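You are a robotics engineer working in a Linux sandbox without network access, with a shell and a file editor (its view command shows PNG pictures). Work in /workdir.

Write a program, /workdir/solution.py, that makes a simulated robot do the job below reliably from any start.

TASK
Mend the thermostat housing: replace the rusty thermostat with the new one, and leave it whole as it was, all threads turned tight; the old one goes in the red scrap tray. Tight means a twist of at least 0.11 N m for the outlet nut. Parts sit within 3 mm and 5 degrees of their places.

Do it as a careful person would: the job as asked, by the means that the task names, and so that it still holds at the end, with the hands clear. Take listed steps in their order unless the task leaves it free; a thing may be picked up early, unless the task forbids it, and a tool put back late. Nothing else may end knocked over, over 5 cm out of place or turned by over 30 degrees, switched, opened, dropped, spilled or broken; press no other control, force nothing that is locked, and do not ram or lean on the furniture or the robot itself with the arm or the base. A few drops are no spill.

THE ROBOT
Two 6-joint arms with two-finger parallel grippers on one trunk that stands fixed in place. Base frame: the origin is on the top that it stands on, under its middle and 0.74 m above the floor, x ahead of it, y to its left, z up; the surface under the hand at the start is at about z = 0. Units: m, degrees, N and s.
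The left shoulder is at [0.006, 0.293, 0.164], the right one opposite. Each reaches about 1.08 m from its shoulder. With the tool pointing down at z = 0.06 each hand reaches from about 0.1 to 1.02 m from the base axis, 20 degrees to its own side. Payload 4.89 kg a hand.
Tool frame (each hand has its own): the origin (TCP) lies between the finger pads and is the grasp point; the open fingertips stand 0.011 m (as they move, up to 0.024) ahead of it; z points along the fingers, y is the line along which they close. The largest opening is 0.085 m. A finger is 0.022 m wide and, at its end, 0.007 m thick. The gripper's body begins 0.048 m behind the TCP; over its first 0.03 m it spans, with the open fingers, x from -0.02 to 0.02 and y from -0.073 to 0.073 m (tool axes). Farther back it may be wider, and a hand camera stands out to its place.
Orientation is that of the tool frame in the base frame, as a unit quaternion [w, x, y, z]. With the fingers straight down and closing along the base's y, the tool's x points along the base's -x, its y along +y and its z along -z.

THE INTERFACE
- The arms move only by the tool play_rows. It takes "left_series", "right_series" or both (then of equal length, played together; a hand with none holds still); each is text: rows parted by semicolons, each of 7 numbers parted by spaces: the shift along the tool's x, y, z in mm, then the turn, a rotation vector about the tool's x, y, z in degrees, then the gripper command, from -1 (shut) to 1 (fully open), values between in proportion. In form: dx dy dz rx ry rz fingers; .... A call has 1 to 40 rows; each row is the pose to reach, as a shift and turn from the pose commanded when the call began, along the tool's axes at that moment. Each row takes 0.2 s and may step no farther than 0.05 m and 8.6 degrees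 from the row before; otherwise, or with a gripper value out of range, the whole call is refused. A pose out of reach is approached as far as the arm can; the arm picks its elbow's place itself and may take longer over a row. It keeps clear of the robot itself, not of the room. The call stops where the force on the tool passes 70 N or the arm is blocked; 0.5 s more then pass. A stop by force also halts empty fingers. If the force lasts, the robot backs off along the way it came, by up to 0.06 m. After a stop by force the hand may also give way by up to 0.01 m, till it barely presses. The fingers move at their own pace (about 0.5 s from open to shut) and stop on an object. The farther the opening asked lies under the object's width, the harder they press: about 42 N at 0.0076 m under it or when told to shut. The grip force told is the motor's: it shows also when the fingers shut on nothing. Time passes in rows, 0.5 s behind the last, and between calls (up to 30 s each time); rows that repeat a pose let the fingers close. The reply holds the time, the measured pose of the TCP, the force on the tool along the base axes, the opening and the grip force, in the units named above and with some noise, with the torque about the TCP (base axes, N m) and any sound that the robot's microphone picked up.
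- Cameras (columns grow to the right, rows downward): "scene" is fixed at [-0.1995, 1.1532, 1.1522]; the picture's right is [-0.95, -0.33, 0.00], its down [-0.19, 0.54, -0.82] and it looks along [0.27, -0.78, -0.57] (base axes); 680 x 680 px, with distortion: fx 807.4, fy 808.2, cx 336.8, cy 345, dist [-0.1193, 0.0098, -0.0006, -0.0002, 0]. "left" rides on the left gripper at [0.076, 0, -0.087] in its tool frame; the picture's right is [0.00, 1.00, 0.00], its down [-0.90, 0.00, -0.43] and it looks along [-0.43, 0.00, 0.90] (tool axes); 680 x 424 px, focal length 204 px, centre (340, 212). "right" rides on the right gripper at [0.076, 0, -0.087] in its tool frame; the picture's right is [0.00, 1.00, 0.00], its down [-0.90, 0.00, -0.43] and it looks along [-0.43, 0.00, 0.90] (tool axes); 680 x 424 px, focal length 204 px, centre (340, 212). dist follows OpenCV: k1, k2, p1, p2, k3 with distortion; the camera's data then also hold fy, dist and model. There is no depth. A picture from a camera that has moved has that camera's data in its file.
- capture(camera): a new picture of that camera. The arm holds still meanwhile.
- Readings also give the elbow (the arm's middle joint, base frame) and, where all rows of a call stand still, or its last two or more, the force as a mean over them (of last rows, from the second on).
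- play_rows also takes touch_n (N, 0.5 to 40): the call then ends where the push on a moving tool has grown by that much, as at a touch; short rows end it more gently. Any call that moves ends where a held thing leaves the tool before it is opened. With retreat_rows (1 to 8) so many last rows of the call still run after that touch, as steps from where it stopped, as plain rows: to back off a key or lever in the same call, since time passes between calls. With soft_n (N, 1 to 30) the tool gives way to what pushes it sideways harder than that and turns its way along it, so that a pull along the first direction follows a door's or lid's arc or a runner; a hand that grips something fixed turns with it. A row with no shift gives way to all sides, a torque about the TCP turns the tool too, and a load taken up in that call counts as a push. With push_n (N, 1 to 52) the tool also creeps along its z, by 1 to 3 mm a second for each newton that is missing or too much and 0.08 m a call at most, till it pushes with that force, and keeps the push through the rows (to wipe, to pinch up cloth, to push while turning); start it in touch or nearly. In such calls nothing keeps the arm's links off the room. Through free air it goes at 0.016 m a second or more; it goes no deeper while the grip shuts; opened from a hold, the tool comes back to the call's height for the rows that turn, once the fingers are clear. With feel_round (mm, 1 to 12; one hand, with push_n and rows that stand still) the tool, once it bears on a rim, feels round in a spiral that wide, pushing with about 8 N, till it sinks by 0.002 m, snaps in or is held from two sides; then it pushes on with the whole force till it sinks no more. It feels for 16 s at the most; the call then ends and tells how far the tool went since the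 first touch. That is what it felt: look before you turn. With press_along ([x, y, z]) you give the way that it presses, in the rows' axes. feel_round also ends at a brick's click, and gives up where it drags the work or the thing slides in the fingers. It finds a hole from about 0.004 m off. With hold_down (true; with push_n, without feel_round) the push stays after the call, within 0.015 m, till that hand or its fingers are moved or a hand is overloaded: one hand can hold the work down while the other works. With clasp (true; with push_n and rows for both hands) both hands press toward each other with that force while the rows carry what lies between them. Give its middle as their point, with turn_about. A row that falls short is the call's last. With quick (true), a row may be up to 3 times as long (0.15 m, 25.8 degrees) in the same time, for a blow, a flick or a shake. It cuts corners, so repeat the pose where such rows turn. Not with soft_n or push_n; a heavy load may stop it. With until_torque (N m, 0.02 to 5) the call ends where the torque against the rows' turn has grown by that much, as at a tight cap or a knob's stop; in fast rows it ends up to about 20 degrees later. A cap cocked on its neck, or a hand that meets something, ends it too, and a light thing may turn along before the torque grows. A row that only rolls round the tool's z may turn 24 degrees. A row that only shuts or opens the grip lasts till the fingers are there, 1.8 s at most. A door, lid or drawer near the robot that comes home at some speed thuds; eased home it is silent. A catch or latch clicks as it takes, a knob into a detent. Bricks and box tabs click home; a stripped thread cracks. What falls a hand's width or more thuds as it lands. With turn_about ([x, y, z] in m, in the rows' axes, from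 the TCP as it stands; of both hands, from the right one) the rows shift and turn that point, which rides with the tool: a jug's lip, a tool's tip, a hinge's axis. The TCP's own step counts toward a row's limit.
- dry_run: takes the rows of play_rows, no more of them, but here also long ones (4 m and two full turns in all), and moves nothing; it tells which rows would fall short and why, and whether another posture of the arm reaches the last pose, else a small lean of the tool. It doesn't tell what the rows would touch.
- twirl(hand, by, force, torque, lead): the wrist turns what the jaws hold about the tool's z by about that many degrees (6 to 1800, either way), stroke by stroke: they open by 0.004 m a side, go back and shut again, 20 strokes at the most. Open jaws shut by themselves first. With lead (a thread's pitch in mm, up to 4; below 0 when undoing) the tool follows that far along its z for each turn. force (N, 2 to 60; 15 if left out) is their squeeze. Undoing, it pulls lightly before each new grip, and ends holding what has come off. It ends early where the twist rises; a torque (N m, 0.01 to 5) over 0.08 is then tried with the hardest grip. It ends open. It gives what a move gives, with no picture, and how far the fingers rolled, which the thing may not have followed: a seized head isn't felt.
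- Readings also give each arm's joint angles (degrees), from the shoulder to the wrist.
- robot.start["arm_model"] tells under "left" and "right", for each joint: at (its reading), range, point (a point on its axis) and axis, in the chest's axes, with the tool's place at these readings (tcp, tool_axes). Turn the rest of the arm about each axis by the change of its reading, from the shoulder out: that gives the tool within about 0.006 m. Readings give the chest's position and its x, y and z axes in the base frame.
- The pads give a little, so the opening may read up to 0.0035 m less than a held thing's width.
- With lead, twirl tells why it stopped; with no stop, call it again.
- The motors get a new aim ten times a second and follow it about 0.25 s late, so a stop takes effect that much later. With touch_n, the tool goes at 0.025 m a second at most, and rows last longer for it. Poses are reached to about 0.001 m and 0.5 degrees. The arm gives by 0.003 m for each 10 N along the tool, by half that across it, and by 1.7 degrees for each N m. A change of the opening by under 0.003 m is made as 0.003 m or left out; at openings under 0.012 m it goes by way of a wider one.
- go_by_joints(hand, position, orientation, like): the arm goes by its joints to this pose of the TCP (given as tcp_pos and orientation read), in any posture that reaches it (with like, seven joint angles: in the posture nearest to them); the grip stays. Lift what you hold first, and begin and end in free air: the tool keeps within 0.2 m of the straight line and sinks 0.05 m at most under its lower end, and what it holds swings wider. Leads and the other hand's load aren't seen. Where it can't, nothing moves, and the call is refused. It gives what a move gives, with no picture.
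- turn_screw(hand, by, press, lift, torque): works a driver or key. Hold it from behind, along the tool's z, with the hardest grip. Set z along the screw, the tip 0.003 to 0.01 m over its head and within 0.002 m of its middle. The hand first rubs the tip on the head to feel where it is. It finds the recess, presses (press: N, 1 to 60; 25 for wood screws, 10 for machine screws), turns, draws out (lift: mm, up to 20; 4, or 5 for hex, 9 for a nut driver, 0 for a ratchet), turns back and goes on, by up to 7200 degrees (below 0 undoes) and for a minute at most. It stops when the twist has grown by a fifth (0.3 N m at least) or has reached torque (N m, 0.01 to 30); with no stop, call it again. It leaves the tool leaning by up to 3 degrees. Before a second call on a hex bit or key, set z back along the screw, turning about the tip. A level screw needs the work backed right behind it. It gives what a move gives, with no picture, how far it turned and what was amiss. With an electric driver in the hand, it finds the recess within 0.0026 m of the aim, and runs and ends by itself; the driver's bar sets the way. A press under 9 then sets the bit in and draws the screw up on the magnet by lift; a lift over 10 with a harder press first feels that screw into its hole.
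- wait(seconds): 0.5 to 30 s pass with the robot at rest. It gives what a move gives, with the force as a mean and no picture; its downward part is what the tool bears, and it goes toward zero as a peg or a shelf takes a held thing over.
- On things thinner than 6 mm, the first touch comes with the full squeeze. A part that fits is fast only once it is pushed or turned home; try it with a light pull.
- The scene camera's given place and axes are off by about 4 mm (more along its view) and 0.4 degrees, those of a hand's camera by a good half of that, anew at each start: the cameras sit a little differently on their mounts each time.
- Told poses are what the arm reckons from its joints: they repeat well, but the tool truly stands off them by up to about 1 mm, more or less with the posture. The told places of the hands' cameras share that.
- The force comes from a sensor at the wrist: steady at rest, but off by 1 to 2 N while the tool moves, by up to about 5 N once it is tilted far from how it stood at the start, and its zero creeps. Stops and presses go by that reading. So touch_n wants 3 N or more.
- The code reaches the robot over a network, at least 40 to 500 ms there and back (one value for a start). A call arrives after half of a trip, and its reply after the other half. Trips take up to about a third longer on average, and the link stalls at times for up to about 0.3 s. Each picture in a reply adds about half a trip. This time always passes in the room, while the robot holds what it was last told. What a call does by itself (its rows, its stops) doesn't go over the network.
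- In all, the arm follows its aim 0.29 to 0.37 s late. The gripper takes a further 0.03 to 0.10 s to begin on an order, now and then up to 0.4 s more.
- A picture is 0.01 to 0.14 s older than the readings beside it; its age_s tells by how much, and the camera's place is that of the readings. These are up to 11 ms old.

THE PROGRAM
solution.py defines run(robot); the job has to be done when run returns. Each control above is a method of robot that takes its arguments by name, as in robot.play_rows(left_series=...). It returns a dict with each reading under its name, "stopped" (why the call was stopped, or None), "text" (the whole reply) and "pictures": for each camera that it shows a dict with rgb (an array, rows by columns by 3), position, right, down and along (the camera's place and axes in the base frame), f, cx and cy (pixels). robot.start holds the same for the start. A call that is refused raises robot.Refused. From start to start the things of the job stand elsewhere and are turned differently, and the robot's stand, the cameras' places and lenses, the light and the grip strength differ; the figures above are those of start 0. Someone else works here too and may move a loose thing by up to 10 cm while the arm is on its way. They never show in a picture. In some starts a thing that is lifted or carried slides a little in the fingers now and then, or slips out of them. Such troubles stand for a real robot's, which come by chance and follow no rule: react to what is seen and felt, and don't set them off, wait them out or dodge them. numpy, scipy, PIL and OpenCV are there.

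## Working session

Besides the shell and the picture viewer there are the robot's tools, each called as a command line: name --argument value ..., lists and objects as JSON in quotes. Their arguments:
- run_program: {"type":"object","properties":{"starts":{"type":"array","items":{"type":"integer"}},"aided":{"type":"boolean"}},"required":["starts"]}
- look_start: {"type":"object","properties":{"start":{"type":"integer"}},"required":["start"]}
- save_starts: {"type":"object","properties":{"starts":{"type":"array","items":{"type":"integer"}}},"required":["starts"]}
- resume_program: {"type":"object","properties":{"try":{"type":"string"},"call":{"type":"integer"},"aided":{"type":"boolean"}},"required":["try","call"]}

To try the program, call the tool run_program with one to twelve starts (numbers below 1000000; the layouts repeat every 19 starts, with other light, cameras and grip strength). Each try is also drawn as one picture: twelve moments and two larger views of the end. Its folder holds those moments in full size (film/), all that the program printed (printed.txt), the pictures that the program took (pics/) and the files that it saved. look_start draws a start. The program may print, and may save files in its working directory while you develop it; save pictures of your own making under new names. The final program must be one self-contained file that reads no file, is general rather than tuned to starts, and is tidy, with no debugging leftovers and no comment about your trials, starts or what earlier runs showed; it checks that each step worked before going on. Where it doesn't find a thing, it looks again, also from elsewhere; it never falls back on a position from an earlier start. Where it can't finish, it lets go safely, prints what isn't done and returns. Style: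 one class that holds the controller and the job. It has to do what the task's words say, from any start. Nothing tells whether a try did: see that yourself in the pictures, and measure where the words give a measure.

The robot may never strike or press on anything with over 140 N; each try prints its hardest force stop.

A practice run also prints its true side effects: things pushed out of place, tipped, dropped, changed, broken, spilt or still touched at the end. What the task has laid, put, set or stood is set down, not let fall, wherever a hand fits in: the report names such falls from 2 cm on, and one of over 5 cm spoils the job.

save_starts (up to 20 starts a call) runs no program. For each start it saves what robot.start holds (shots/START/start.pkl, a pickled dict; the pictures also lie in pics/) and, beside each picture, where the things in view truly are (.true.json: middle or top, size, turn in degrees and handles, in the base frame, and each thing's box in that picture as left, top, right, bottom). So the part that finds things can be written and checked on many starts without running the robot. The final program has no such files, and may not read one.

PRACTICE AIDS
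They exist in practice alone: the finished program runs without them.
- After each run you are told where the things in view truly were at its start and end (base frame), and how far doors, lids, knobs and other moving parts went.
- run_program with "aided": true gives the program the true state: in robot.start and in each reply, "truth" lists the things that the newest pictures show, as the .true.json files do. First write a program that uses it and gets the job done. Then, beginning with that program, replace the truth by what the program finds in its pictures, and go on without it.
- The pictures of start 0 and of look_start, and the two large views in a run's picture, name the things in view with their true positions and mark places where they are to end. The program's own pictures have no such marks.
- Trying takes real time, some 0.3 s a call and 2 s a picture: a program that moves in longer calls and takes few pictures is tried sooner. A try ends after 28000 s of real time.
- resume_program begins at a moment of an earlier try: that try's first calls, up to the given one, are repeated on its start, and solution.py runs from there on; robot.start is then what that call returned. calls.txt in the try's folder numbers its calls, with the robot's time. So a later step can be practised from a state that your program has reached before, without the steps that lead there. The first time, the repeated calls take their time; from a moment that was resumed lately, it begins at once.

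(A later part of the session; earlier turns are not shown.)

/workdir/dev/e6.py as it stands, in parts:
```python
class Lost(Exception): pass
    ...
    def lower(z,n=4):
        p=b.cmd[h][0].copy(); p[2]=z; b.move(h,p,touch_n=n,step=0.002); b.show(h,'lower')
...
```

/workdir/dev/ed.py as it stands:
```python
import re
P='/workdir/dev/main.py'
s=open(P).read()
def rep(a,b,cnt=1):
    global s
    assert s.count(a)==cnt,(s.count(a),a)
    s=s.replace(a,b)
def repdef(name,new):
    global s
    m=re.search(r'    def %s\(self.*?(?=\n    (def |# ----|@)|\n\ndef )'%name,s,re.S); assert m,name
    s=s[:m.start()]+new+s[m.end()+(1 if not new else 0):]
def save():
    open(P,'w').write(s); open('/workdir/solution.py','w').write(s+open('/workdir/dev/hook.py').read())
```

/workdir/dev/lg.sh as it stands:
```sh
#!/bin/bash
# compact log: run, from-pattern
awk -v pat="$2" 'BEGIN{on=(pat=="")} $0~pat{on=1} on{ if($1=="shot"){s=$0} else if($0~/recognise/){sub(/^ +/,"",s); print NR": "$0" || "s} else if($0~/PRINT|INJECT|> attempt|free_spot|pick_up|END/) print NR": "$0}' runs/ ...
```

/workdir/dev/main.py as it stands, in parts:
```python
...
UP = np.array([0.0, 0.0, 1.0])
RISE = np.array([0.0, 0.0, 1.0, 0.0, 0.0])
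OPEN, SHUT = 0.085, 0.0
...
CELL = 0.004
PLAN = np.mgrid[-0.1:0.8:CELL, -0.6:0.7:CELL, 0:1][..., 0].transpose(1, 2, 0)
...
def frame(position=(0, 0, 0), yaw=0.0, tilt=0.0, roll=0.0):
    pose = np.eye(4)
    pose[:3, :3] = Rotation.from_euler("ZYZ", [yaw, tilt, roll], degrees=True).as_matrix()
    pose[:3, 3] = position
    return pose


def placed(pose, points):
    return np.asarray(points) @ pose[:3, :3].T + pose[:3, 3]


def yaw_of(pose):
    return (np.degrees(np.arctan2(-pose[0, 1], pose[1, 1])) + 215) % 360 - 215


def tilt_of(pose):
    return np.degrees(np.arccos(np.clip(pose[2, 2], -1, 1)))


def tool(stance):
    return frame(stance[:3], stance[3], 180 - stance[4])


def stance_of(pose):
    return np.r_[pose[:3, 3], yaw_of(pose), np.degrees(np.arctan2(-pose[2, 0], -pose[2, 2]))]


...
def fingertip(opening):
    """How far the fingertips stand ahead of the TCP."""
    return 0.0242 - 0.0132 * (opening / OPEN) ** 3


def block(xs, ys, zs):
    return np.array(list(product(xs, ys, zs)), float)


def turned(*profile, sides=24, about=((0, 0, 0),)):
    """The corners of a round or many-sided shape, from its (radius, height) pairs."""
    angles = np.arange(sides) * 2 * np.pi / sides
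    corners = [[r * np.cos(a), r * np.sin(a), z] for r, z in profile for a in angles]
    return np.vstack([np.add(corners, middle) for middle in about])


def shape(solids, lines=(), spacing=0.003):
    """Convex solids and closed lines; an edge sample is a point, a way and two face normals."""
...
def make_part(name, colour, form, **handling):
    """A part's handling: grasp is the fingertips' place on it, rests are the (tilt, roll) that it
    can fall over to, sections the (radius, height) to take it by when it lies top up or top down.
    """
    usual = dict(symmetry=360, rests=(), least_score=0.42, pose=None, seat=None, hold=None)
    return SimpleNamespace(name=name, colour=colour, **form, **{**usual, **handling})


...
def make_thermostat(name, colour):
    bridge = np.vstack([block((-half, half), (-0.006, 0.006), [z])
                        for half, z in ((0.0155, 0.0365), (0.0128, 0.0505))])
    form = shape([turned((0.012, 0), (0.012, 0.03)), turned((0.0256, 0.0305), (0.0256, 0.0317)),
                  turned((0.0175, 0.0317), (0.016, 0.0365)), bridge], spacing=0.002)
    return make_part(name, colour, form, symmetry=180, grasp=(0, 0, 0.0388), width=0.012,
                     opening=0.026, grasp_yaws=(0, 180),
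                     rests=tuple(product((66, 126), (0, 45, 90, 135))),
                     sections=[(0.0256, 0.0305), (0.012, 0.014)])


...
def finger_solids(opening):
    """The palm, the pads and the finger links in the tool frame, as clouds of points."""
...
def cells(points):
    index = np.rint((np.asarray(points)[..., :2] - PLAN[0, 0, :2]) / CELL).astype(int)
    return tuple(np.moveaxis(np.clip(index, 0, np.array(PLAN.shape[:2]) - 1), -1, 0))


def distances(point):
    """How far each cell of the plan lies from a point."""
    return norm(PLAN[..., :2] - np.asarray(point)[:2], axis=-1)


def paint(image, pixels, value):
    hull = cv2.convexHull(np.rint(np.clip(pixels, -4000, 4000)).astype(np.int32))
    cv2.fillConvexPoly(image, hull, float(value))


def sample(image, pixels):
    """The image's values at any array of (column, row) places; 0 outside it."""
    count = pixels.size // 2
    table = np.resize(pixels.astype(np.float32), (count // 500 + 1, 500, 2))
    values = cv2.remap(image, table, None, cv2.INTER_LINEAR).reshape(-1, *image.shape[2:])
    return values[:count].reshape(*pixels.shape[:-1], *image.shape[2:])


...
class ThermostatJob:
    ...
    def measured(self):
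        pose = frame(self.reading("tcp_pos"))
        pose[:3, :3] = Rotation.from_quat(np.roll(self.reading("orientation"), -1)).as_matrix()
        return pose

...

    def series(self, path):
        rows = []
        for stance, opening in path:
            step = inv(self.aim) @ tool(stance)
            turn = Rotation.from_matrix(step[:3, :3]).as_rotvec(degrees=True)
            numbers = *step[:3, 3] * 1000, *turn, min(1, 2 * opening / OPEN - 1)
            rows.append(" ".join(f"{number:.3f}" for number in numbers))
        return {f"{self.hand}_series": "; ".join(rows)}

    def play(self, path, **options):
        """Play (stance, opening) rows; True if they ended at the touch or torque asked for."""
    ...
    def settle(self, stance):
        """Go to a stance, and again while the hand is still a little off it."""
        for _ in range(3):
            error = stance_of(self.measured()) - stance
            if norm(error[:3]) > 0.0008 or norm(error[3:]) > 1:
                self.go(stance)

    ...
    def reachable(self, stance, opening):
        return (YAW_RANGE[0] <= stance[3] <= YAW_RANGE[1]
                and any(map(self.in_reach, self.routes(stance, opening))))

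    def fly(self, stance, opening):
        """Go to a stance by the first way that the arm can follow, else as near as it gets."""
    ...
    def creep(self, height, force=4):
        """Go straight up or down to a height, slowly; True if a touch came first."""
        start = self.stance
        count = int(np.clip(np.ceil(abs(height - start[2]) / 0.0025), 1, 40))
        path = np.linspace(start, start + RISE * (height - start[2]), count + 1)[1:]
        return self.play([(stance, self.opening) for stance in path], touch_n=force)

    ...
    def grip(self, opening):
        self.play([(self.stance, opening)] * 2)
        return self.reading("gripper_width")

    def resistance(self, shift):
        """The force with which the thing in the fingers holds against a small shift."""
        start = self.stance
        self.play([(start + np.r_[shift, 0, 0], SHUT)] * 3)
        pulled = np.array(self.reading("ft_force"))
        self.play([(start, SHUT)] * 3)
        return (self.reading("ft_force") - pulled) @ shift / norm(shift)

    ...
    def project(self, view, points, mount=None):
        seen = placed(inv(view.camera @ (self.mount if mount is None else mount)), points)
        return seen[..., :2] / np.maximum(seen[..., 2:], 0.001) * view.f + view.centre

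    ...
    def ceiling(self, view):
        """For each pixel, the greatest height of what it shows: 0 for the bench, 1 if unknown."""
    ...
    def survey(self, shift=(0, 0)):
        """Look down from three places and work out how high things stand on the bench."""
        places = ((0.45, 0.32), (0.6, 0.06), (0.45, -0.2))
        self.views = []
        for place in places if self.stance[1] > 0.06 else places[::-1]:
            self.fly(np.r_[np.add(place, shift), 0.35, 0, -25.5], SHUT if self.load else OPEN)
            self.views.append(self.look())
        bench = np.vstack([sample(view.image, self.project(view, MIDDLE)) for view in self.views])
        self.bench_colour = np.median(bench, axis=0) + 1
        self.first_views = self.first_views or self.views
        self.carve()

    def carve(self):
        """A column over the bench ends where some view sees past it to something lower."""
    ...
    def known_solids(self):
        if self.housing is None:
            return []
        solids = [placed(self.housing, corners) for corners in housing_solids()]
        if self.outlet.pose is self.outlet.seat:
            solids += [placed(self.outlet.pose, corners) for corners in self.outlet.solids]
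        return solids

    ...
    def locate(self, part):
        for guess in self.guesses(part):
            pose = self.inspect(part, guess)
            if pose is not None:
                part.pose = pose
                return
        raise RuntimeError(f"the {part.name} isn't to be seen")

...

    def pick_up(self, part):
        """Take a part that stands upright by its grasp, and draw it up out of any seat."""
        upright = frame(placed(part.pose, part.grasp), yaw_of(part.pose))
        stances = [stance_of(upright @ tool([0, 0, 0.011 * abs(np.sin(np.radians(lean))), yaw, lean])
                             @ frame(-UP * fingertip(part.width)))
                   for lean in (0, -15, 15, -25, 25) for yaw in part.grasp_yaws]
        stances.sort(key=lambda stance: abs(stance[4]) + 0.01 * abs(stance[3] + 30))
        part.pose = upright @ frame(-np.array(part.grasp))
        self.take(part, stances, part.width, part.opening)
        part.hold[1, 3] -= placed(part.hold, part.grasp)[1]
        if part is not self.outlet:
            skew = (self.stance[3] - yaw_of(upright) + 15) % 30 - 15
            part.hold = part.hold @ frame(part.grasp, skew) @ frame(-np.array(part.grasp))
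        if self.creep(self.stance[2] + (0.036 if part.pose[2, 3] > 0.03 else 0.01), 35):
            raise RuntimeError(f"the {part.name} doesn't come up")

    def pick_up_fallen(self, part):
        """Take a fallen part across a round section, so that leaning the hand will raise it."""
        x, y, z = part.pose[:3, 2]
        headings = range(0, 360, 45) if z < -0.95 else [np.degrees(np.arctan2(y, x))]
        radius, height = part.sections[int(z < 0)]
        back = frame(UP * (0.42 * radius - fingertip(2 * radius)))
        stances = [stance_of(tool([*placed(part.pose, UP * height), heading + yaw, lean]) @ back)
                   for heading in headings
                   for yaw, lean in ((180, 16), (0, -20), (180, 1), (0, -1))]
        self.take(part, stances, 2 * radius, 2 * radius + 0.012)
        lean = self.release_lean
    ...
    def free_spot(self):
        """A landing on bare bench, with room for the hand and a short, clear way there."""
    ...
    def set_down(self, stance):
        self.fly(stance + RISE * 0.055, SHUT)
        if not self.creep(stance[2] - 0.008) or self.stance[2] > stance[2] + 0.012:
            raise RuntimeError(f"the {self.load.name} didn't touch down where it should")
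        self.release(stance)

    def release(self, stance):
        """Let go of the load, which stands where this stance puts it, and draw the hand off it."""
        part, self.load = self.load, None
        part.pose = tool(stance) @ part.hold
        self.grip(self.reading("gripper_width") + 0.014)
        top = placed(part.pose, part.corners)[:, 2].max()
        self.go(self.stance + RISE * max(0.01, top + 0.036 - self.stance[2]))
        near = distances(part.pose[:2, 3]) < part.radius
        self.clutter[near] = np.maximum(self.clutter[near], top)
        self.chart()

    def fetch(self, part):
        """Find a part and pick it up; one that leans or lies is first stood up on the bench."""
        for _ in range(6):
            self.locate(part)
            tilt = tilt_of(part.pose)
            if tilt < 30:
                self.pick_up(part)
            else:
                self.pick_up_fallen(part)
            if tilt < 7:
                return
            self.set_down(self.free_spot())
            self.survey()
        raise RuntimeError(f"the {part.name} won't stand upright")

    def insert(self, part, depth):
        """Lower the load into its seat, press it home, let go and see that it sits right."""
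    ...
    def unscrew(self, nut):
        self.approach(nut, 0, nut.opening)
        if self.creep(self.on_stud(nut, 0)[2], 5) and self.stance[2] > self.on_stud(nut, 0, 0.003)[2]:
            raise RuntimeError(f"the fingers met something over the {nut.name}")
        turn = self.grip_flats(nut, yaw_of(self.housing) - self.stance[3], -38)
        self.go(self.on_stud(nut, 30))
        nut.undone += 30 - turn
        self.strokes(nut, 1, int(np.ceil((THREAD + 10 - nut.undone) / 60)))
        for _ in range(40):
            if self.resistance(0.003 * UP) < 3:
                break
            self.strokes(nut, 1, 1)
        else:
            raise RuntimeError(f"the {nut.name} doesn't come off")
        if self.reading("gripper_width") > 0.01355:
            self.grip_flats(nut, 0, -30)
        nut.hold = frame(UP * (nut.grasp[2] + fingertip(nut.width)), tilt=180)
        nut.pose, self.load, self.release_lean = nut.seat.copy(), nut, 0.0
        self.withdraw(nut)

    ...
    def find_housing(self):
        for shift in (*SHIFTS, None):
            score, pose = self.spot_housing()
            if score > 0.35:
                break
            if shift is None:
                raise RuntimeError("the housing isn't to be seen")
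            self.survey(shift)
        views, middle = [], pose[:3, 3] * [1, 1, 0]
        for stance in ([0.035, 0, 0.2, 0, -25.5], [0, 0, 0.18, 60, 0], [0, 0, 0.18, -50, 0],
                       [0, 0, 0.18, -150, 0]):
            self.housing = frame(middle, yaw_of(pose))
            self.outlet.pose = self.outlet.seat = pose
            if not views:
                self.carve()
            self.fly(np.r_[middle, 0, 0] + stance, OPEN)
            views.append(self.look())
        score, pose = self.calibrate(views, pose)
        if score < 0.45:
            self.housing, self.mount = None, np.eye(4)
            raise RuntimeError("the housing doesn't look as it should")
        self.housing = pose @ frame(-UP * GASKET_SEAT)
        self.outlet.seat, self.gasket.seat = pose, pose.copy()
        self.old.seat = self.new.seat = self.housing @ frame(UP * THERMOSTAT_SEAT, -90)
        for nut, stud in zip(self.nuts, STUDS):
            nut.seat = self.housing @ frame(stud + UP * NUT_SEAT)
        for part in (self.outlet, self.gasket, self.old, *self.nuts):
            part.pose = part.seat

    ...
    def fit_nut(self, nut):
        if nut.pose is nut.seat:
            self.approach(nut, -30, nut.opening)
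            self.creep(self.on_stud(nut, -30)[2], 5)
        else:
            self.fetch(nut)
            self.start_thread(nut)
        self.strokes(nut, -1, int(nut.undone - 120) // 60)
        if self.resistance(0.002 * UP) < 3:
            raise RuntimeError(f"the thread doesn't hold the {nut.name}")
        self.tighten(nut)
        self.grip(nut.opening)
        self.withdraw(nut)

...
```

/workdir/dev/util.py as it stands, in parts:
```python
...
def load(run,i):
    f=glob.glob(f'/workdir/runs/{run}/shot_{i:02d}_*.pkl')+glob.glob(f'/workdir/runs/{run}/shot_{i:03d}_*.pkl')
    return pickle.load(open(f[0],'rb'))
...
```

```bash
cd /workdir; sed -n '883,945p' runs/017_start33/log.txt | grep -v "shot\|survey\|0.35 \|0.3[45][0-9]*\]" | sed -E 's/ +/ /g' | cut -c1-170; sed -n '945,1025p' runs/017_start33/log.txt | grep "resistance\|tighten\|grip_flats" | sed -E 's/ +/ /g'| cut -c1-120
```

```text
 > pick_up left nut t 1254.0
 > fly [ 0.2045 0.1202 0.044 -29.1715 0. ] 0.0230 t 1254.0
 . 1261.5 2 [0.2049 0.1199 0.0439] [-29.2 0.1] F [-0.9, -0.1, 1.0] Mz 0.03 w 0.0227 0.0 
 . 1263.7 7 [0.2048 0.1199 0.0279] [-29.2 0.1] F [-0.8, 0.2, 1.0] Mz 0.03 w 0.0227 0.1 touch_n 
 . 1265.1 2 [0.2048 0.1199 0.0279] [-29.2 0.1] F [-0.8, -0.1, 1.2] Mz 0.03 w 0.0132 33.6 
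 . 1266.8 4 [0.2048 0.12 0.0377] [-29.2 0.1] F [-1.0, 0.2, -0.4] Mz 0.01 w 0.0132 33.6 touch_n 
 > start_thread left nut t 1266.8
 > fly [ 0.2977 0.141 0.13 -65.6453 0. ] 0.0000 t 1266.8
 . 1269.1 7 [0.2046 0.1203 0.124 ] [-29.2 0.1] F [-1.2, -0.4, -0.1] Mz 0.02 w 0.0132 34.0 
 . 1271.6 8 [0.2982 0.1411 0.129 ] [-65.5 -0. ] F [-1.7, 0.0, 0.1] Mz 0.03 w 0.0132 33.8 
 . 1273.8 7 [0.3063 0.1228 0.1301] [-35.5 -0. ] F [-0.9, 0.4, 0.4] Mz 0.02 w 0.0132 33.9 
 . 1276.1 8 [0.306 0.1225 0.1157] [-35.6 -0.1] F [-0.9, 0.0, 1.2] Mz 0.03 w 0.0132 33.5 touch_n STOP
 . 1277.3 2 [0.306 0.1225 0.1157] [-35.6 -0.1] F [-2.0, 1.0, 6.7] Mz 0.03 w 0.0132 33.7 push_n 
 . 1279.9 9 [0.3058 0.1224 0.1155] [-95.5 0.1] F [-3.4, -2.8, 3.7] Mz 0.05 w 0.0132 33.9 push_n 
 . 1281.2 2 [0.3057 0.1224 0.1155] [-95.5 0.1] F [-2.2, -3.4, 1.0] Mz 0.05 w 0.0132 33.8 
 . 1282.6 3 [0.3058 0.1223 0.1154] [-95.5 -0.1] F [-7.6, -0.7, 3.3] Mz 0.05 w 0.0127 34.2 
 . 1284.0 3 [0.3057 0.1225 0.1155] [-95.5 0.3] F [-2.1, -3.2, 0.5] Mz 0.03 w 0.0127 33.4 
 resistance [ 0.0025 -0.0002 -0. ] = 5.7212
 . 1285.5 2 [0.306 0.1228 0.1154] [-95.5 -0.2] F [-0.4, 0.0, 0.8] Mz 0.04 w 0.0192 0.1 
 . 1294.3 40 [0.3057 0.1227 0.1135] [-95.6 0.1] F [-0.5, 0.4, 0.3] Mz 0.05 w 0.0127 18.5 
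 . 1303.2 40 [0.3058 0.1228 0.1129] [-95.6 0.2] F [-1.0, 0.0, 0.0] Mz 0.04 w 0.0132 18.2 
 . 1312.0 40 [0.3057 0.1226 0.1121] [-95.6 0.2] F [-1.3, 0.2, 0.5] Mz 0.05 w 0.0132 17.5 
 . 1320.8 40 [0.3059 0.1224 0.1115] [-95.8 0.1] F [-0.9, 0.5, 0.3] Mz 0.05 w 0.0127 18.5 
 . 1329.7 40 [0.3057 0.1224 0.1108] [-95.6 -0. ] F [-1.0, 0.1, 0.6] Mz 0.03 w 0.0132 18.4 
 . 1338.6 40 [0.3058 0.1226 0.11 ] [-95.7 0.2] F [-1.2, 0.2, 1.0] Mz 0.05 w 0.0132 17.7 
 . 1347.4 40 [0.3056 0.1226 0.1091] [-95.7 -0. ] F [-0.9, 0.1, 0.7] Mz 0.02 w 0.0132 18.5 
 . 1356.2 40 [0.3057 0.1226 0.1083] [-95.8 0.2] F [-1.9, -3.1, 0.8] Mz 0.06 w 0.0132 18.0 
 . 1359.1 10 [0.3057 0.1226 0.1081] [-95.8 -0.1] F [-1.2, 0.0, 0.2] Mz 0.05 w 0.0132 18.6 
 . 1360.5 3 [0.3057 0.1226 0.1081] [-95.8 -0.2] F [-0.7, -0.3, -2.6] Mz 0.04 w 0.0132 33.3 
 . 1362.0 3 [0.3057 0.1226 0.1081] [-95.8 -0.2] F [-1.1, 0.3, 0.3] Mz 0.04 w 0.0132 33.8 
 resistance [0. 0. 0.002] = 2.9000
 PRINT Trouble: the thread doesn't hold the left nut
 > free_hand t 1362.0
 . 1365.0 2 [0.3057 0.1226 0.1081] [-95.8 -0. ] F [-0.9, 0.1, 0.1] Mz 0.03 w 0.0213 0.1 
 . 1369.2 17 [0.3055 0.1226 0.1475] [-95.8 -0. ] F [-0.9, -0.4, 0.0] Mz 0.02 w 0.0213 0.2 touch_n 
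 . 1371.0 4 [0.3054 0.1229 0.224 ] [-95.8 -0. ] F [-1.3, -0.2, 0.0] Mz 0.02 w 0.0213 0.0 
 > fly [ 0.2977 0.141 0.13 -65.6453 0. ] 0.0230 t 1383.2
 . 1387.6 15 [0.2984 0.1406 0.1768] [-65.7 0.1] F [-0.6, -0.2, 0.5] Mz 0.03 w 0.0227 0.0 
 . 1389.0 3 [0.2969 0.141 0.1305] [-65.7 -0.2] F [-0.8, 0.0, 1.0] Mz 0.03 w 0.0227 0.1 
 . 1391.3 7 [0.3055 0.123 0.1305] [-95.7 0.1] F [-1.2, 0.7, 0.6] Mz 0.02 w 0.0227 0.1 
 . 1393.9 9 [0.3056 0.1228 0.1085] [-95.6 0.1] F [-0.6, 0.0, 1.1] Mz 0.04 w 0.0227 0.2 touch_n 
 . 1395.3 3 [0.3057 0.1228 0.1086] [-95.6 0.2] F [1.0, 0.0, 1.1] Mz 0.04 w 0.0127 33.5 
 . 1396.8 3 [0.3057 0.1228 0.1086] [-95.6 0.2] F [-0.8, 0.5, 1.1] Mz 0.03 w 0.0127 34.1 
 resistance [0. 0. 0.002] = 0.0000
 PRINT Trouble: the thread doesn't hold the left nut
 > free_hand t 1396.8
 . 1399.8 2 [0.3057 0.1227 0.1085] [-95.6 0.2] F [-0.7, 0.4, 1.2] Mz 0.05 w 0.02 0.1 
 . 1404.0 17 [0.3053 0.1228 0.1483] [-95.6 0.2] F [-0.6, 0.3, 0.1] Mz 0.03 w 0.02 0.0 touch_n 
 . 1405.9 4 [0.3057 0.1227 0.2248] [-95.6 0.2] F [-1.0, 0.5, 0.1] Mz 0.01 w 0.02 0.0 
 resistance [0. 0. 0.002] = 5.7000
 > tighten left nut t 1432.5
 grip_flats left nut 30 -20 = 30
 grip_flats left nut -40 -20 = 20
```

```bash
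cd /workdir; dev/lg.sh 017_start29 "INJECT drop rusty" | head -24; grep -n -B4 "fell short" runs/017_start29/log.txt | sed -E 's/ +/ /g' | cut -c1-260 | head -12; echo; grep -c "slipped" runs/01[0-6]*/printed.txt | grep -v ":0"; grep "slipped" runs/01[0-6]*/printed.txt
```

```text
760: INJECT drop rusty th row 3
762: PRINT Trouble: the rusty th slipped out of the fingers
791: recognise scrap tray [ 0.2338 -0.1224 -0. ] = <[ 0.2339 -0.1224 0. ] y117.8 t0.3> || shot 98 red scrap tray [0.234, -0.123, 0.014] -62.0 0
831: recognise rusty th [0.3029 0.014 0. ] = None || shot 101 rusty th [0.331, 0.07, 0.063] -94.0 0
882: recognise rusty th [0.312 0.084 0. ] = None || shot 107 rusty th [0.331, 0.07, 0.063] -94.0 0
920: recognise rusty th [0.336 0.092 0. ] = None || shot 110 rusty th [0.331, 0.07, 0.063] -94.0 0
958: recognise rusty th [0.368 0.06 0. ] = None || shot 113 rusty th [0.331, 0.07, 0.063] -94.0 0
1008: recognise rusty th [0.336 0.088 0. ] = None || shot 119 rusty th [0.331, 0.07, 0.063] -94.0 0
1046: recognise rusty th [0.372 0.06 0. ] = None || shot 122 rusty th [0.331, 0.07, 0.063] -94.0 0
1060: recognise rusty th [0.32 0.664 0. ] = <[0.3032 0.6316 0.0102] y89.8 t66.0> || shot 123 th stand [0.28, 0.32, 0.017] -90.0 0
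1061: > pick_up_fallen rusty th t 1206.6
1062: PRINT Trouble: there is no room for the hand round the rusty th
1091: recognise scrap tray [ 0.2339 -0.1224 0. ] = <[ 0.234 -0.1223 -0.0001] y117.9 t0.4> || shot 129 red scrap tray [0.234, -0.123, 0.014] -62.0 0
1126: recognise rusty th [0.3032 0.6316 0. ] = None || shot 130 th stand [0.28, 0.32, 0.017] -90.0 0
1174: recognise rusty th [0.388 0.676 0. ] = None || shot 134 th stand [0.28, 0.32, 0.017] -90.0 0
1185: PRINT Trouble: the arm fell short of its aim
1214: recognise scrap tray [ 0.234 -0.1223 -0. ] = <[ 0.2339 -0.1223 -0. ] y117.9 t0.2> || shot 141 red scrap tray [0.234, -0.123, 0.014] -62.0 0
1249: recognise rusty th [0.3032 0.6316 0. ] = None || shot 142 th stand [0.28, 0.32, 0.017] -90.0 0
1272: PRINT Trouble: the arm fell short of its aim
1301: recognise scrap tray [ 0.2339 -0.1223 -0. ] = <[ 0.2339 -0.1224 -0.0002] y117.9 t0.2> || shot 152 red scrap tray [0.234, -0.123, 0.014] -62.0 0
1336: recognise rusty th [0.3032 0.6316 0. ] = None || shot 153 th stand [0.28, 0.32, 0.017] -90.0 0
1359: PRINT Trouble: the arm fell short of its aim
1364: PRINT Not done: put the rusty th in the scrap tray; fit the new th; put the gasket and the outlet back; screw the left nut on tight; screw the far nut on tight; screw the right nut on 
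1367: END new th [-0.034 0.132 0.026] 2.0 0
1181- . 1284.2 5 [0.428 0.6518 0.2877] [49.8 0. ] F [0.3, 0.8, 0.0] Mz -0.02 w 0.0853 0.1 
1182- . 1288.7 19 [0.4277 0.6521 0.2872] [-45.2 -0. ] F [-0.2, -0.1, 0.6] Mz -0.02 w 0.0853 0.1 
1183- . 1292.5 19 [0.4294 0.6507 0.2867] [-125.6 0.1] F [-0.3, 0.8, 0.5] Mz -0.02 w 0.0853 0.0 left hand out of reach, approached as far as the arm can: row 15 (row 15: joint 6 at its end (1 is at the shoulder); short by 0.002 m and 7.0 degrees)
1184- . 1293.5 5 [0.4307 0.6489 0.2795] [-126.1 0.1] F [-0.3, 0.6, 0.9] Mz -0.01 w 0.0853 0.0 left hand out of reach, approached as far as the arm can: row 1 (row 1: joint 6 at its end (1 is at the shoulder); short by 0.008 m and 2.0 degrees)
1185: PRINT Trouble: the arm fell short of its aim
--
1268- . 1363.7 5 [0.4277 0.6559 0.2869] [50.1 0. ] F [0.1, 0.6, 0.6] Mz -0.02 w 0.0853 0.0 
1269- . 1368.3 19 [0.4277 0.6559 0.2871] [-44.9 0.1] F [0.0, 0.3, 0.6] Mz -0.02 w 0.0853 0.1 
1270- . 1372.1 19 [0.4297 0.6546 0.2865] [-125.2 -0.1] F [-0.2, 0.9, 0.8] Mz -0.02 w 0.0853 0.1 left hand out of reach, approached as far as the arm can: row 15 (row 15: joint 6 at its end (1 is at the shoulder); short by 0.002 m and 8.0 degrees)
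1271- . 1373.0 5 [0.4314 0.6536 0.2795] [-125.7 -0.1] F [-0.2, 0.5, 1.1] Mz -0.01 w 0.0853 0.0 left hand out of reach, approached as far as the arm can: row 1 (row 1: joint 6 at its end (1 is at the shoulder); short by 0.008 m and 2.0 degrees)
1272: PRINT Trouble: the arm fell short of its aim
--

runs/015_start20/printed.txt:1
runs/015_start20/printed.txt:Trouble: the rusty thermostat slipped out of the fingers
```

```bash
cd /workdir; sed -n '1175,1184p' runs/017_start29/log.txt | sed -E 's/ +/ /g' | cut -c1-230; dev/lg.sh 017_start22 "INJECT drop outlet" | grep -v attempt| head -24;  grep -n -B3 "missed the gasket" runs/017_start22/log.txt | sed -E 's/ +/ /g' | cut -c1-200 | head -9
```

```text
 > inspect rusty thermostat [0.428 0.652 0. ] t 1272.9
 > fly [ 0.428 0.652 0.193 50. 0. ] 0.0850 t 1272.9
 . 1280.7 19 [0.4282 0.6518 0.1928] [49.8 0. ] F [-0.4, 0.1, 1.0] Mz -0.01 w 0.0853 0.0 
 . 1281.9 2 [0.4281 0.6518 0.1928] [49.8 0. ] F [-0.5, 0.4, 1.2] Mz -0.01 w 0.0853 0.1 
 shot 135 thermostat stand [0.28, 0.32, 0.017] -90.0 0
 > fly [ 0.428 0.652 0.193 -140. 0. ] 0.0850 t 1281.9
 . 1284.2 5 [0.428 0.6518 0.2877] [49.8 0. ] F [0.3, 0.8, 0.0] Mz -0.02 w 0.0853 0.1 
 . 1288.7 19 [0.4277 0.6521 0.2872] [-45.2 -0. ] F [-0.2, -0.1, 0.6] Mz -0.02 w 0.0853 0.1 
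 . 1292.5 19 [0.4294 0.6507 0.2867] [-125.6 0.1] F [-0.3, 0.8, 0.5] Mz -0.02 w 0.0853 0.0 left hand out of reach, approached as far as the arm can: row 15 (row 15: joint 6 at its end (1 is at the shoulder); short by 0.002 m and 7.
 . 1293.5 5 [0.4307 0.6489 0.2795] [-126.1 0.1] F [-0.3, 0.6, 0.9] Mz -0.01 w 0.0853 0.0 left hand out of reach, approached as far as the arm can: row 1 (row 1: joint 6 at its end (1 is at the shoulder); short by 0.008 m and 2.0 d
251: INJECT drop outlet row 13
253: PRINT Trouble: the outlet slipped out of the fingers
289: recognise outlet [ 0.2803 -0.0296 0.068 ] = <[ 0.2802 -0.0302 0.0679] y0.3 t0.1> || shot 33 outlet gasket [0.285, -0.03, 0.077] -90.0 0
290: > pick_up outlet t 612.8
296: free_spot = [ 0.4917 0.3282 0.0636 -30. 0. ]
341: recognise gasket [ 0.2803 -0.0296 0.068 ] = <[ 0.2804 -0.0296 0.0649] y0.2 t0.3> || shot 40 rusty th [0.28, -0.03, 0.063] -90.0 0
342: > pick_up gasket t 688.9
348: PRINT Trouble: the fingers missed the gasket
384: recognise gasket [ 0.2803 -0.0296 0.068 ] = <[ 0.2803 -0.0295 0.0646] y0.3 t0.4> || shot 46 rusty th [0.28, -0.03, 0.063] -90.0 0
385: > pick_up gasket t 747.5
391: PRINT Trouble: the fingers missed the gasket
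427: recognise gasket [ 0.2803 -0.0296 0.068 ] = <[ 0.2804 -0.0296 0.0647] y0.2 t0.1> || shot 52 rusty th [0.28, -0.03, 0.063] -90.0 0
428: > pick_up gasket t 805.8
434: PRINT Trouble: the fingers missed the gasket
470: recognise gasket [ 0.2803 -0.0296 0.068 ] = <[ 0.2804 -0.0295 0.0647] y0.2 t0.2> || shot 58 rusty th [0.28, -0.03, 0.063] -90.0 0
471: > pick_up gasket t 866.2
477: PRINT Trouble: the fingers missed the gasket
513: recognise gasket [ 0.2803 -0.0296 0.068 ] = <[ 0.2802 -0.0295 0.065 ] y0.5 t0.6> || shot 64 rusty th [0.28, -0.03, 0.063] -90.0 0
514: > pick_up gasket t 924.9
520: PRINT Trouble: the fingers missed the gasket
525: PRINT Not done: take off the gasket; put the rusty th in the scrap tray; fit the new th; put the gasket and the outlet back; screw the left nut on tight; screw the far nut on tight; scr
528: END new th [-0.1163 0.0126 0.026 ] -48.0 0
529: END outlet gasket [0.1387 0.2356 0.016 ] -78.0 7
530: END water outlet [0.2277 0.3596 0.038 ] -79.0 0
345- . 699.6 2 [ 0.2235 -0.0305 0.1142] [-89.6 -0.2] F [-0.2, -0.3, 0.2] Mz 0.0 w 0.0157 0.1 
346- . 702.3 8 [ 0.2233 -0.0301 0.0949] [-89.6 -0.2] F [-0.2, -0.5, 0.0] Mz 0.01 w 0.0157 0.0 touch_n 
347- . 703.9 2 [ 0.2233 -0.0301 0.0949] [-89.6 -0.2] F [0.0, -0.5, -0.3] Mz 0.01 w 0.0 26.5 
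348: PRINT Trouble: the fingers missed the gasket
--
388- . 758.4 2 [ 0.2233 -0.0297 0.1144] [-89.5 -0.2] F [-0.4, -0.8, 0.3] Mz 0.0 w 0.016 0.1 
389- . 761.0 8 [ 0.2232 -0.03 0.0946] [-89.5 -0.2] F [0.4, -0.4, -0.2] Mz 0.0 w 0.016 0.0 touch_n 
390- . 762.8 2 [ 0.2232 -0.03 0.0946] [-89.5 -0.2] F [-0.2, -0.5, -0.3] Mz 0.0 w 0.0 26.1 
391: PRINT Trouble: the fingers missed the gasket
```

```bash
cd /workdir; dev/lg.sh 017_start19 "INJECT drop outlet" | head -24; n=$(grep -n "INJECT drop outlet" runs/017_start19/log.txt | tail -1 | cut -d: -f1); sed -n "$((n-3)),$((n+30))p" runs/017_start19/log.txt | sed -E 's/ +/ /g' | cut -c1-170
```

```text
248: INJECT drop outlet row 8
250: PRINT Trouble: injected slide; the commanded pose is now the measured one
267: free_spot = [0.4608 0.312 0.0643 0. 0. ]
272: PRINT Trouble: the outlet didn't touch down where it should
289: free_spot = [ 0.3168 -0.312 0.0643 0. 0. ]
295: PRINT Trouble: the outlet didn't touch down where it should
313: free_spot = [0.4608 0.312 0.0643 0. 0. ]
318: PRINT Trouble: the outlet didn't touch down where it should
335: free_spot = [ 0.3168 -0.312 0.0643 0. 0. ]
340: PRINT Trouble: the outlet didn't touch down where it should
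357: free_spot = [0.4608 0.328 0.0643 0. 0. ]
362: PRINT Trouble: the outlet didn't touch down where it should
363: PRINT Not done: take off the outlet; take off the gasket; put the rusty th in the scrap tray; fit the new th; put the gasket and the outlet back; screw the left nut on tight; screw the 
366: END new th [0.1173 0.0027 0.026 ] -93.0 0
367: END outlet gasket [-0.0007 0.0027 0.224 ] -48.0 25
368: END water outlet [0.0203 0.0097 0.251 ] -48.0 25
369: END outlet nut [ 0.0823 -0.1873 0.006 ] -90.0 0
370: END outlet nut [-0.1097 0.1017 0.006 ] -60.0 0
371: END outlet nut [-0.0767 -0.1703 0.006 ] -120.0 0
372: END {'name': 'red scrap tray', 'top': [0.147, -0.08, 0.004], 'size': [0.13, 0.09], 'yaw': 108.0}
373: END leaflet [ 0.2833 -0.0293 0.133 ] -90.0 0
374: END red scrap tray [-0.1827 -0.0503 0.014 ] 108.0 0
375: END th stand [-0.0497 0.2497 0.017 ] -90.0 0
 . 552.5 15 [ 0.3301 -0.0303 0.1745] [-45. -0.] F [1.2, -0.1, 0.4] Mz -0.01 w 0.0598 0.1 
 . 556.9 17 [ 0.3303 -0.0302 0.1352] [-45. -0.] F [1.3, 0.2, 0.7] Mz 0.01 w 0.0598 0.1 touch_n 
 . 558.6 2 [ 0.3302 -0.0301 0.1352] [-45. -0.] F [0.8, 0.3, 0.7] Mz -0.02 w 0.0337 38.7 
 INJECT drop outlet row 8
 . 562.8 15 [ 0.33 -0.0303 0.1587] [-45. 0.1] F [0.5, -0.2, 0.1] Mz 0.01 w 0.034 38.4 
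 PRINT Trouble: injected slide; the commanded pose is now the measured one
 > free_hand t 562.8
 . 569.1 17 [ 0.3302 -0.0303 0.1983] [-45. -0.] F [1.1, -0.6, -2.1] Mz -0.03 w 0.034 39.1 touch_n 
 > survey t 569.1
 > fly [ 0.45 -0.2 0.35 0. -25.5 ] 0.0000 t 569.1
 . 574.1 18 [ 0.4503 -0.1995 0.3505] [ -0.1 -25.4] F [1.5, 0.5, -2.6] Mz 0.01 w 0.034 39.0 
 shot 28 water outlet [0.438, -0.189, 0.301] -48.0 25
 > fly [ 0.6 0.06 0.35 0. -25.5 ] 0.0000 t 574.1
 . 576.5 2 [ 0.4502 -0.199 0.3562] [ -0.1 -25.3] F [1.7, -0.3, -2.3] Mz -0.04 w 0.034 38.3 
 . 581.6 20 [0.5997 0.0607 0.3568] [ -0.1 -25.5] F [1.7, 0.2, -1.8] Mz 0.0 w 0.034 39.4 
 . 583.0 2 [0.5996 0.0605 0.3497] [ -0.1 -25.5] F [2.0, -0.1, -1.4] Mz -0.01 w 0.034 38.8 
 shot 29 water outlet [0.588, 0.072, 0.3] -48.0 26
 > fly [ 0.45 0.32 0.35 0. -25.5 ] 0.0000 t 583.0
 . 585.4 2 [0.5996 0.0604 0.3564] [ -0.1 -25.5] F [2.3, 0.0, -1.8] Mz -0.03 w 0.034 38.2 
 . 590.5 20 [0.4493 0.3197 0.3562] [ -0.1 -25.3] F [1.8, 0.1, -1.8] Mz -0.01 w 0.034 38.6 
 . 591.9 2 [0.4492 0.3195 0.3494] [ -0.1 -25.3] F [1.4, 0.7, -1.6] Mz 0.04 w 0.034 39.0 
 shot 30 water outlet [0.437, 0.33, 0.3] -48.0 25
 free_spot = [0.4608 0.312 0.0643 0. 0. ]
 > set_down [0.4608 0.312 0.0643 0. 0. ] t 591.9
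 > fly [0.4608 0.312 0.1193 0. 0. ] 0.0000 t 591.9
 . 597.7 16 [0.4594 0.312 0.1185] [ 0.3 -0.5] F [0.6, -0.4, -1.7] Mz -0.01 w 0.034 38.6 
 . 601.4 25 [0.4596 0.3119 0.0908] [ 0.3 -0.3] F [0.8, -0.5, -1.4] Mz 0.0 w 0.034 39.0 touch_n STOP
 PRINT Trouble: the outlet didn't touch down where it should
 > free_hand t 601.4
 . 607.5 16 [0.46 0.3122 0.1305] [ 0.3 -0.3] F [0.9, -0.2, -2.0] Mz -0.01 w 0.034 39.0 touch_n 
 > survey t 607.5
 > fly [ 0.45 0.32 0.35 0. -25.5 ] 0.0000 t 607.5
 . 611.9 15 [0.4493 0.3203 0.35 ] [ 0.2 -25.1] F [1.9, -0.4, -2.3] Mz -0.04 w 0.034 38.6 
 shot 31 water outlet [0.438, 0.331, 0.3] -48.0 25
```

```bash
cd /workdir/dev; cp main.py main_v2.py; cat > /tmp/e.py <<'E'
import sys; sys.path.insert(0,'/workdir/dev')
from ed import *
repdef('series','''    def series(self, path):
        rows, last = [], np.zeros(3)
        for stance, opening in path:
            step = inv(self.aim) @ tool(stance)
            turn = Rotation.from_matrix(step[:3, :3]).as_rotvec(degrees=True)
            last = turn * (1 - 360 / norm(turn)) if norm(turn - last) > 180 else turn
            numbers = *step[:3, 3] * 1000, *last, min(1, 2 * opening / OPEN - 1)
            rows.append(" ".join(f"{number:.3f}" for number in numbers))
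        return {f"{self.hand}_series": "; ".join(rows)}
''')
repdef('lowest','''    def body(self, stance, opening):
        """Points on the hand, its camera, the wrist and the load, in the base frame."""
        pose = tool(stance)
        hand = [*finger_solids(opening),
                block(np.linspace(-0.055, 0.1, 9), (-0.018, 0.018), (-0.083, -0.11)),
                turned((0.04, -0.105), (0.04, -0.14), (0.045, -0.18), sides=12)]
        if self.load:
            hand.append(placed(self.load.hold, self.load.corners))
        wrist = placed(pose, -0.242 * UP)
        dx, dy = self.bases[0] - wrist[:2]
        joints = block(np.linspace(-0.06, 0.2, 9), np.linspace(-0.13, 0.11, 8), [-0.06])
        return np.vstack([placed(pose, np.vstack(hand)),
                          placed(frame(wrist, np.degrees(np.arctan2(dy, dx))), joints)])

    def lowest(self, stance, opening):
        """The least height of the TCP at which the body clears the things on the bench."""
        return stance[2] + depths(self.heights, self.body(stance, opening)).max()
''')
rep('''def distances(point):''','''def depths(heights, points):
    """How far points lie under the heights of a plan."""
    return heights[cells(points)] - points[:, 2]


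def disc(radius):
    return cv2.getStructuringElement(cv2.MORPH_ELLIPSE, (2 * round(radius / CELL) + 1,) * 2)


def distances(point):''')
rep('''        self.first_views = self.first_views or self.views
        self.carve()
''','''        self.first_views = self.first_views or self.views
        self.chart(self.carve(self.views))
''')
repdef('carve','''    def carve(self, views):
        """A column over the bench ends where some view sees past it to something lower."""
        clutter = np.full(PLAN.shape[:2], 0.27, np.float32)
        for view in views:
            headroom = 1 - self.ceiling(view)
            for height in np.r_[0:0.06:0.006, 0.06:0.27:0.015]:
                tall = clutter > height
                pixels = np.rint(self.project(view, PLAN[tall] + UP * height))
                free = 1 - sample(headroom, pixels) <= height
                clutter[tall] = np.where(free, height, clutter[tall])
        return clutter
''')
repdef('chart','''    def relief(self, clutter):
        """The heights of the clutter, the housing and the robot together."""
        heights = clutter.copy()
        for corners in self.known_solids():
            layer = np.zeros_like(heights)
            paint(layer, np.column_stack(cells(corners)[::-1]), corners[:, 2].max())
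            heights = np.maximum(heights, layer)
        for middle, radius in ((self.bases[0], 0.085), (self.bases[1], 0.085), ((0, 0), 0.06)):
            heights[distances(middle) < radius] = 0.2
        return heights

    def chart(self, clutter):
        """Note the clutter, and the heights that the hand keeps above on its way."""
        heights = cv2.dilate(self.relief(clutter), disc(0.012))
        self.clutter, self.heights = clutter, heights + 0.006 * (heights > 0)
''')
rep('''            if not views:
                self.carve()
''','''            if not views:
                self.chart(self.carve(self.views))
''')
rep('''        near = distances(part.pose[:2, 3]) < part.radius
        self.clutter[near] = np.maximum(self.clutter[near], top)
        self.chart()
''','''        near = distances(part.pose[:2, 3]) < part.radius
        self.chart(np.maximum(self.clutter, np.float32(top) * near))
''')
rep('''def paint(image''','''def without(part, clutter):
    """The clutter less a part on the bench; whatever is broader than the part remains."""
    near = distances(placed(part.pose, UP * part.height / 2)) < 1.2 * part.radius + 0.016
    broad = cv2.morphologyEx(clutter, cv2.MORPH_OPEN, disc(1.2 * part.radius + 0.014))
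    return np.where(near, broad, clutter)


def paint(image''')
repdef('take','''    def grasps(self, part):
        """Ways to take a part, each with its stance and a penalty that is 0 for its usual grasp.

        A fallen part is best taken across a round section, so that leaning the hand will raise
        it. In a tight corner any grasp will do to bring it out into the open.
        """
        x, y, z = part.pose[:3, 2]
        tilt, corners = tilt_of(part.pose), placed(part.pose, part.corners)
        if tilt < 30:
            holds = [(0, placed(part.pose, part.grasp) + 0.005 * UP, 0.005,
                      yaw_of(part.pose) + yaw, part.width) for yaw in part.grasp_yaws]
        else:
            radius, height = part.sections[int(z < 0)]
            holds = [(0, placed(part.pose, UP * height), 0.42 * radius,
                      np.degrees(np.arctan2(y, x)) + yaw, 2 * radius)
                     for yaw in range(0, 360, 20 if z < -0.95 else 180)]
        for yaw in range(0, 360, 15) if part.rests else ():
            extent = np.ptp(corners @ frame(yaw=yaw)[:3, 1])
            holds.append((1, placed(part.pose, UP * part.height / 2), part.radius / 2, yaw, extent))
        for (makeshift, point, depth, yaw, width), lean, offset in product(
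                holds, range(-45, 46, 15), (0, -0.007, 0.007)):
            turn = tool([0, 0, 0, yaw, lean])
            tip = point + depth * turn[:3, 2] + offset * frame(yaw=yaw)[:3, 0]
            floor = corners[:, 2].min() + 0.0015 if makeshift or tilt >= 30 else point[2] - depth
            tip[2] = max(tip[2], floor + 0.011 * abs(turn[2, 0]))
            aside, _, ahead = (tip - point) @ turn[:3, :3]
            penalty, release = 0.3 * makeshift + 15 * abs(offset) + 0.004 * abs(lean), lean
            if tilt >= 30 and not makeshift:
                way = 1 if frame(yaw=yaw)[:2, 0] @ (x, y) > 0 and z >= -0.95 else -1
                release = np.clip(lean + way * tilt, -55, 45)
                penalty += 0.005 * (min(tilt, 70) - min(abs(release - lean), 70))
            if abs(aside) < 0.009 and ahead > 0.001:
                turn[:3, 3] = tip - fingertip(width) * turn[:3, 2]
                yield SimpleNamespace(stance=stance_of(turn), width=width, penalty=penalty,
                                      opening=width + part.opening - part.width, release=release,
                                      leeway=0.0025 + 0.5 * width * makeshift,
                                      usual=tilt < 7 and not penalty)

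    def choose_grasp(self, part):
        """The grasp within reach that best keeps off other things and hasn't just failed."""
        clutter = self.clutter
        if part.pose[2, 3] < 0.045 and norm((part.pose - part.seat)[:2, 3]) > 0.01:
            self.chart(without(part, clutter))
            clutter = without(part, self.carve(self.views + self.close_views))
        reliefs = [cv2.dilate(self.relief(clutter), disc(margin)) for margin in (0, 0.004, 0.008)]
        choices = []
        for grasp in self.grasps(part):
            half, tip = grasp.opening / 2, fingertip(grasp.opening)
            pads = placed(tool(grasp.stance), block(
                (-0.011, 0, 0.011), (-half - 0.008, -half, half, half + 0.008), (tip, tip - 0.02)))
            body = self.body(grasp.stance, grasp.opening)
            body = body[placed(inv(tool(grasp.stance)), body)[:, 2] < 0]
            touching = np.array([depths(relief, pads) > 0 for relief in reliefs])
            cost = (grasp.penalty + touching.any(1) @ (0.6, 0.4, 0.05) + 0.3 * touching.mean()
                    + 40 * max(0, depths(reliefs[2], body).max() + 0.004)
                    + abs(grasp.stance[3] + 30) / 1e4
                    + sum(0.4 * np.cos(np.radians(grasp.stance[3] - yaw)) ** 8 for yaw in part.failed))
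            if depths(reliefs[1], body).max() < 0.004:
                choices.append((cost, grasp))
        for _, grasp in sorted(choices, key=lambda choice: choice[0])[:80]:
            if self.reachable(grasp.stance, grasp.opening):
                return grasp
        raise RuntimeError(f"the hand can't get at the {part.name}")
''')
repdef('pick_up_fallen','')
repdef('pick_up','''    def pick_up(self, part):
        """Take a part and draw it up out of any seat; True if it is held in the usual way."""
        part.pose = part.pose.copy()
        self.chart(self.clutter)
        grasp = self.choose_grasp(part)
        stance, opening = grasp.stance, grasp.opening
        top = max(placed(part.pose, part.corners)[:, 2].max() + fingertip(opening) + 0.008,
                  self.lowest(stance, opening))
        self.fly(stance + RISE * (top - stance[2]), opening)
        self.settle(stance + RISE * (top - stance[2]))
        if self.creep(stance[2]) and self.stance[2] > stance[2] + 0.003:
            part.failed.append(stance[3])
            raise RuntimeError(f"the fingers met something over the {part.name}")
        part.hold = inv(self.measured()) @ part.pose
        if abs(self.grip(SHUT) - grasp.width) > grasp.leeway:
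            part.failed.append(stance[3])
            raise RuntimeError(f"the fingers missed the {part.name}")
        self.load, self.release_lean, part.failed = part, grasp.release, []
        if grasp.usual:  # the jaws centre the part, and square up all but the round outlet
            point = placed(part.hold, part.grasp) * [1, 0, 1]
            yaw = yaw_of(part.pose) - (self.stance if part is self.outlet else stance)[3]
            part.hold = frame(point, tilt=180, roll=yaw) @ frame(-np.array(part.grasp))
        if self.creep(self.stance[2] + (0.036 if part.pose[2, 3] > 0.03 else 0.01), 35):
            raise RuntimeError(f"the {part.name} doesn't come up")
        return grasp.usual
''')
repdef('fetch','''    def fetch(self, part):
        """Find a part and pick it up; one that lies awkwardly is first stood up in the open."""
        for _ in range(6):
            self.locate(part)
            if self.pick_up(part):
                return
            self.set_down(self.free_spot())
            self.survey()
        raise RuntimeError(f"the {part.name} won't stand upright")
''')
rep('pose=None, seat=None, hold=None)','pose=None, seat=None, hold=None,\n                 failed=[])')
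rep('(0.012, 0.014)])','(0.015, 0.014)])')
rep('''        if not self.creep(stance[2] - 0.008) or self.stance[2] > stance[2] + 0.012:
            raise RuntimeError(f"the {self.load.name} didn't touch down where it should")''','''        if not self.creep(stance[2] - 0.02):
            raise RuntimeError(f"the {self.load.name} didn't touch down")''')
rep('if self.resistance(0.002 * UP) < 3:','if self.resistance(0.004 * UP) < 3:')
rep('if self.resistance(0.003 * UP) < 3:','if self.resistance(0.004 * UP) < 3:')
save()
E
python /tmp/e.py; grep -h "resistance \[0. *0. *0.003" ../runs/01[57]*/log.txt | awk '{print int($NF)}' | sort -n | uniq -c | tr '\n' ' '; echo;  grep -h "resistance \[0. *0. *0.002" ../runs/01[57]*/log.txt | awk '{print int($NF)}' | sort -n | uniq -c | tr '\n' ' '; echo; grep -h "resistance" ../runs/01[57]*/log.txt | grep -v "\[0. *0. " | awk '{print int($NF)}' | sort -n | uniq -c | tr '\n' ' '; sed -n 290,306p ../runs/017_start22/log.txt | sed -E 's/ +/ /g' | cut -c1-200
```

```text
     44 0      21 1       1 2       2 3       1 6       1 7       1 8       2 9 
      1 0       1 2       8 5      20 6 
      3 5      11 6       8 7       3 8       2 9       1 10  > pick_up outlet t 612.8
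 > fly [ 0.2801 -0.0303 0.1745 -44.6724 0. ] 0.0600 t 612.8
 . 623.9 19 [ 0.2797 -0.0303 0.1745] [-45. -0.1] F [-0.6, -0.1, 0.4] Mz 0.0 w 0.06 0.1 
 . 628.4 17 [ 0.2796 -0.0303 0.1344] [-45. -0.1] F [-0.3, -0.4, 0.3] Mz 0.01 w 0.06 0.1 touch_n 
 . 630.3 2 [ 0.2796 -0.0302 0.1346] [-45. -0.1] F [-0.4, 0.0, 0.4] Mz 0.0 w 0.0336 32.8 
 . 634.4 15 [ 0.2798 -0.0304 0.1708] [-45. -0.1] F [-0.5, -0.5, -2.7] Mz -0.01 w 0.0336 32.6 touch_n 
 free_spot = [ 0.4917 0.3282 0.0636 -30. 0. ]
 > fly [ 0.4917 0.3282 0.1186 -30. 0. ] 0.0000 t 634.4
 . 637.1 4 [ 0.2797 -0.0302 0.2045] [-45. -0.1] F [-0.4, -0.4, -2.9] Mz -0.01 w 0.0336 33.0 
 . 643.7 28 [0.4913 0.3289 0.2053] [-30.2 -0.1] F [-0.3, -0.7, -2.2] Mz 0.0 w 0.0336 33.3 heard: thud
 . 646.1 7 [0.4914 0.3279 0.1181] [-29.7 0.3] F [-0.2, -0.8, -1.8] Mz 0.0 w 0.0336 32.9 
 shot 34 water outlet [0.507, 0.331, 0.093] -75.0 0
 gasket_clings = False
 > set_down [ 0.4917 0.3282 0.0636 -30. 0. ] t 646.1
 > fly [ 0.4917 0.3282 0.1186 -30. 0. ] 0.0000 t 646.1
 . 648.6 2 [0.4914 0.3279 0.1183] [-29.7 0.3] F [-0.1, -0.9, -2.0] Mz 0.01 w 0.0336 32.7 
 . 654.1 26 [0.4912 0.3279 0.0684] [-29.7 0.3] F [-0.4, -0.9, -1.5] Mz 0.01 w 0.0336 33.3 touch_n STOP
```

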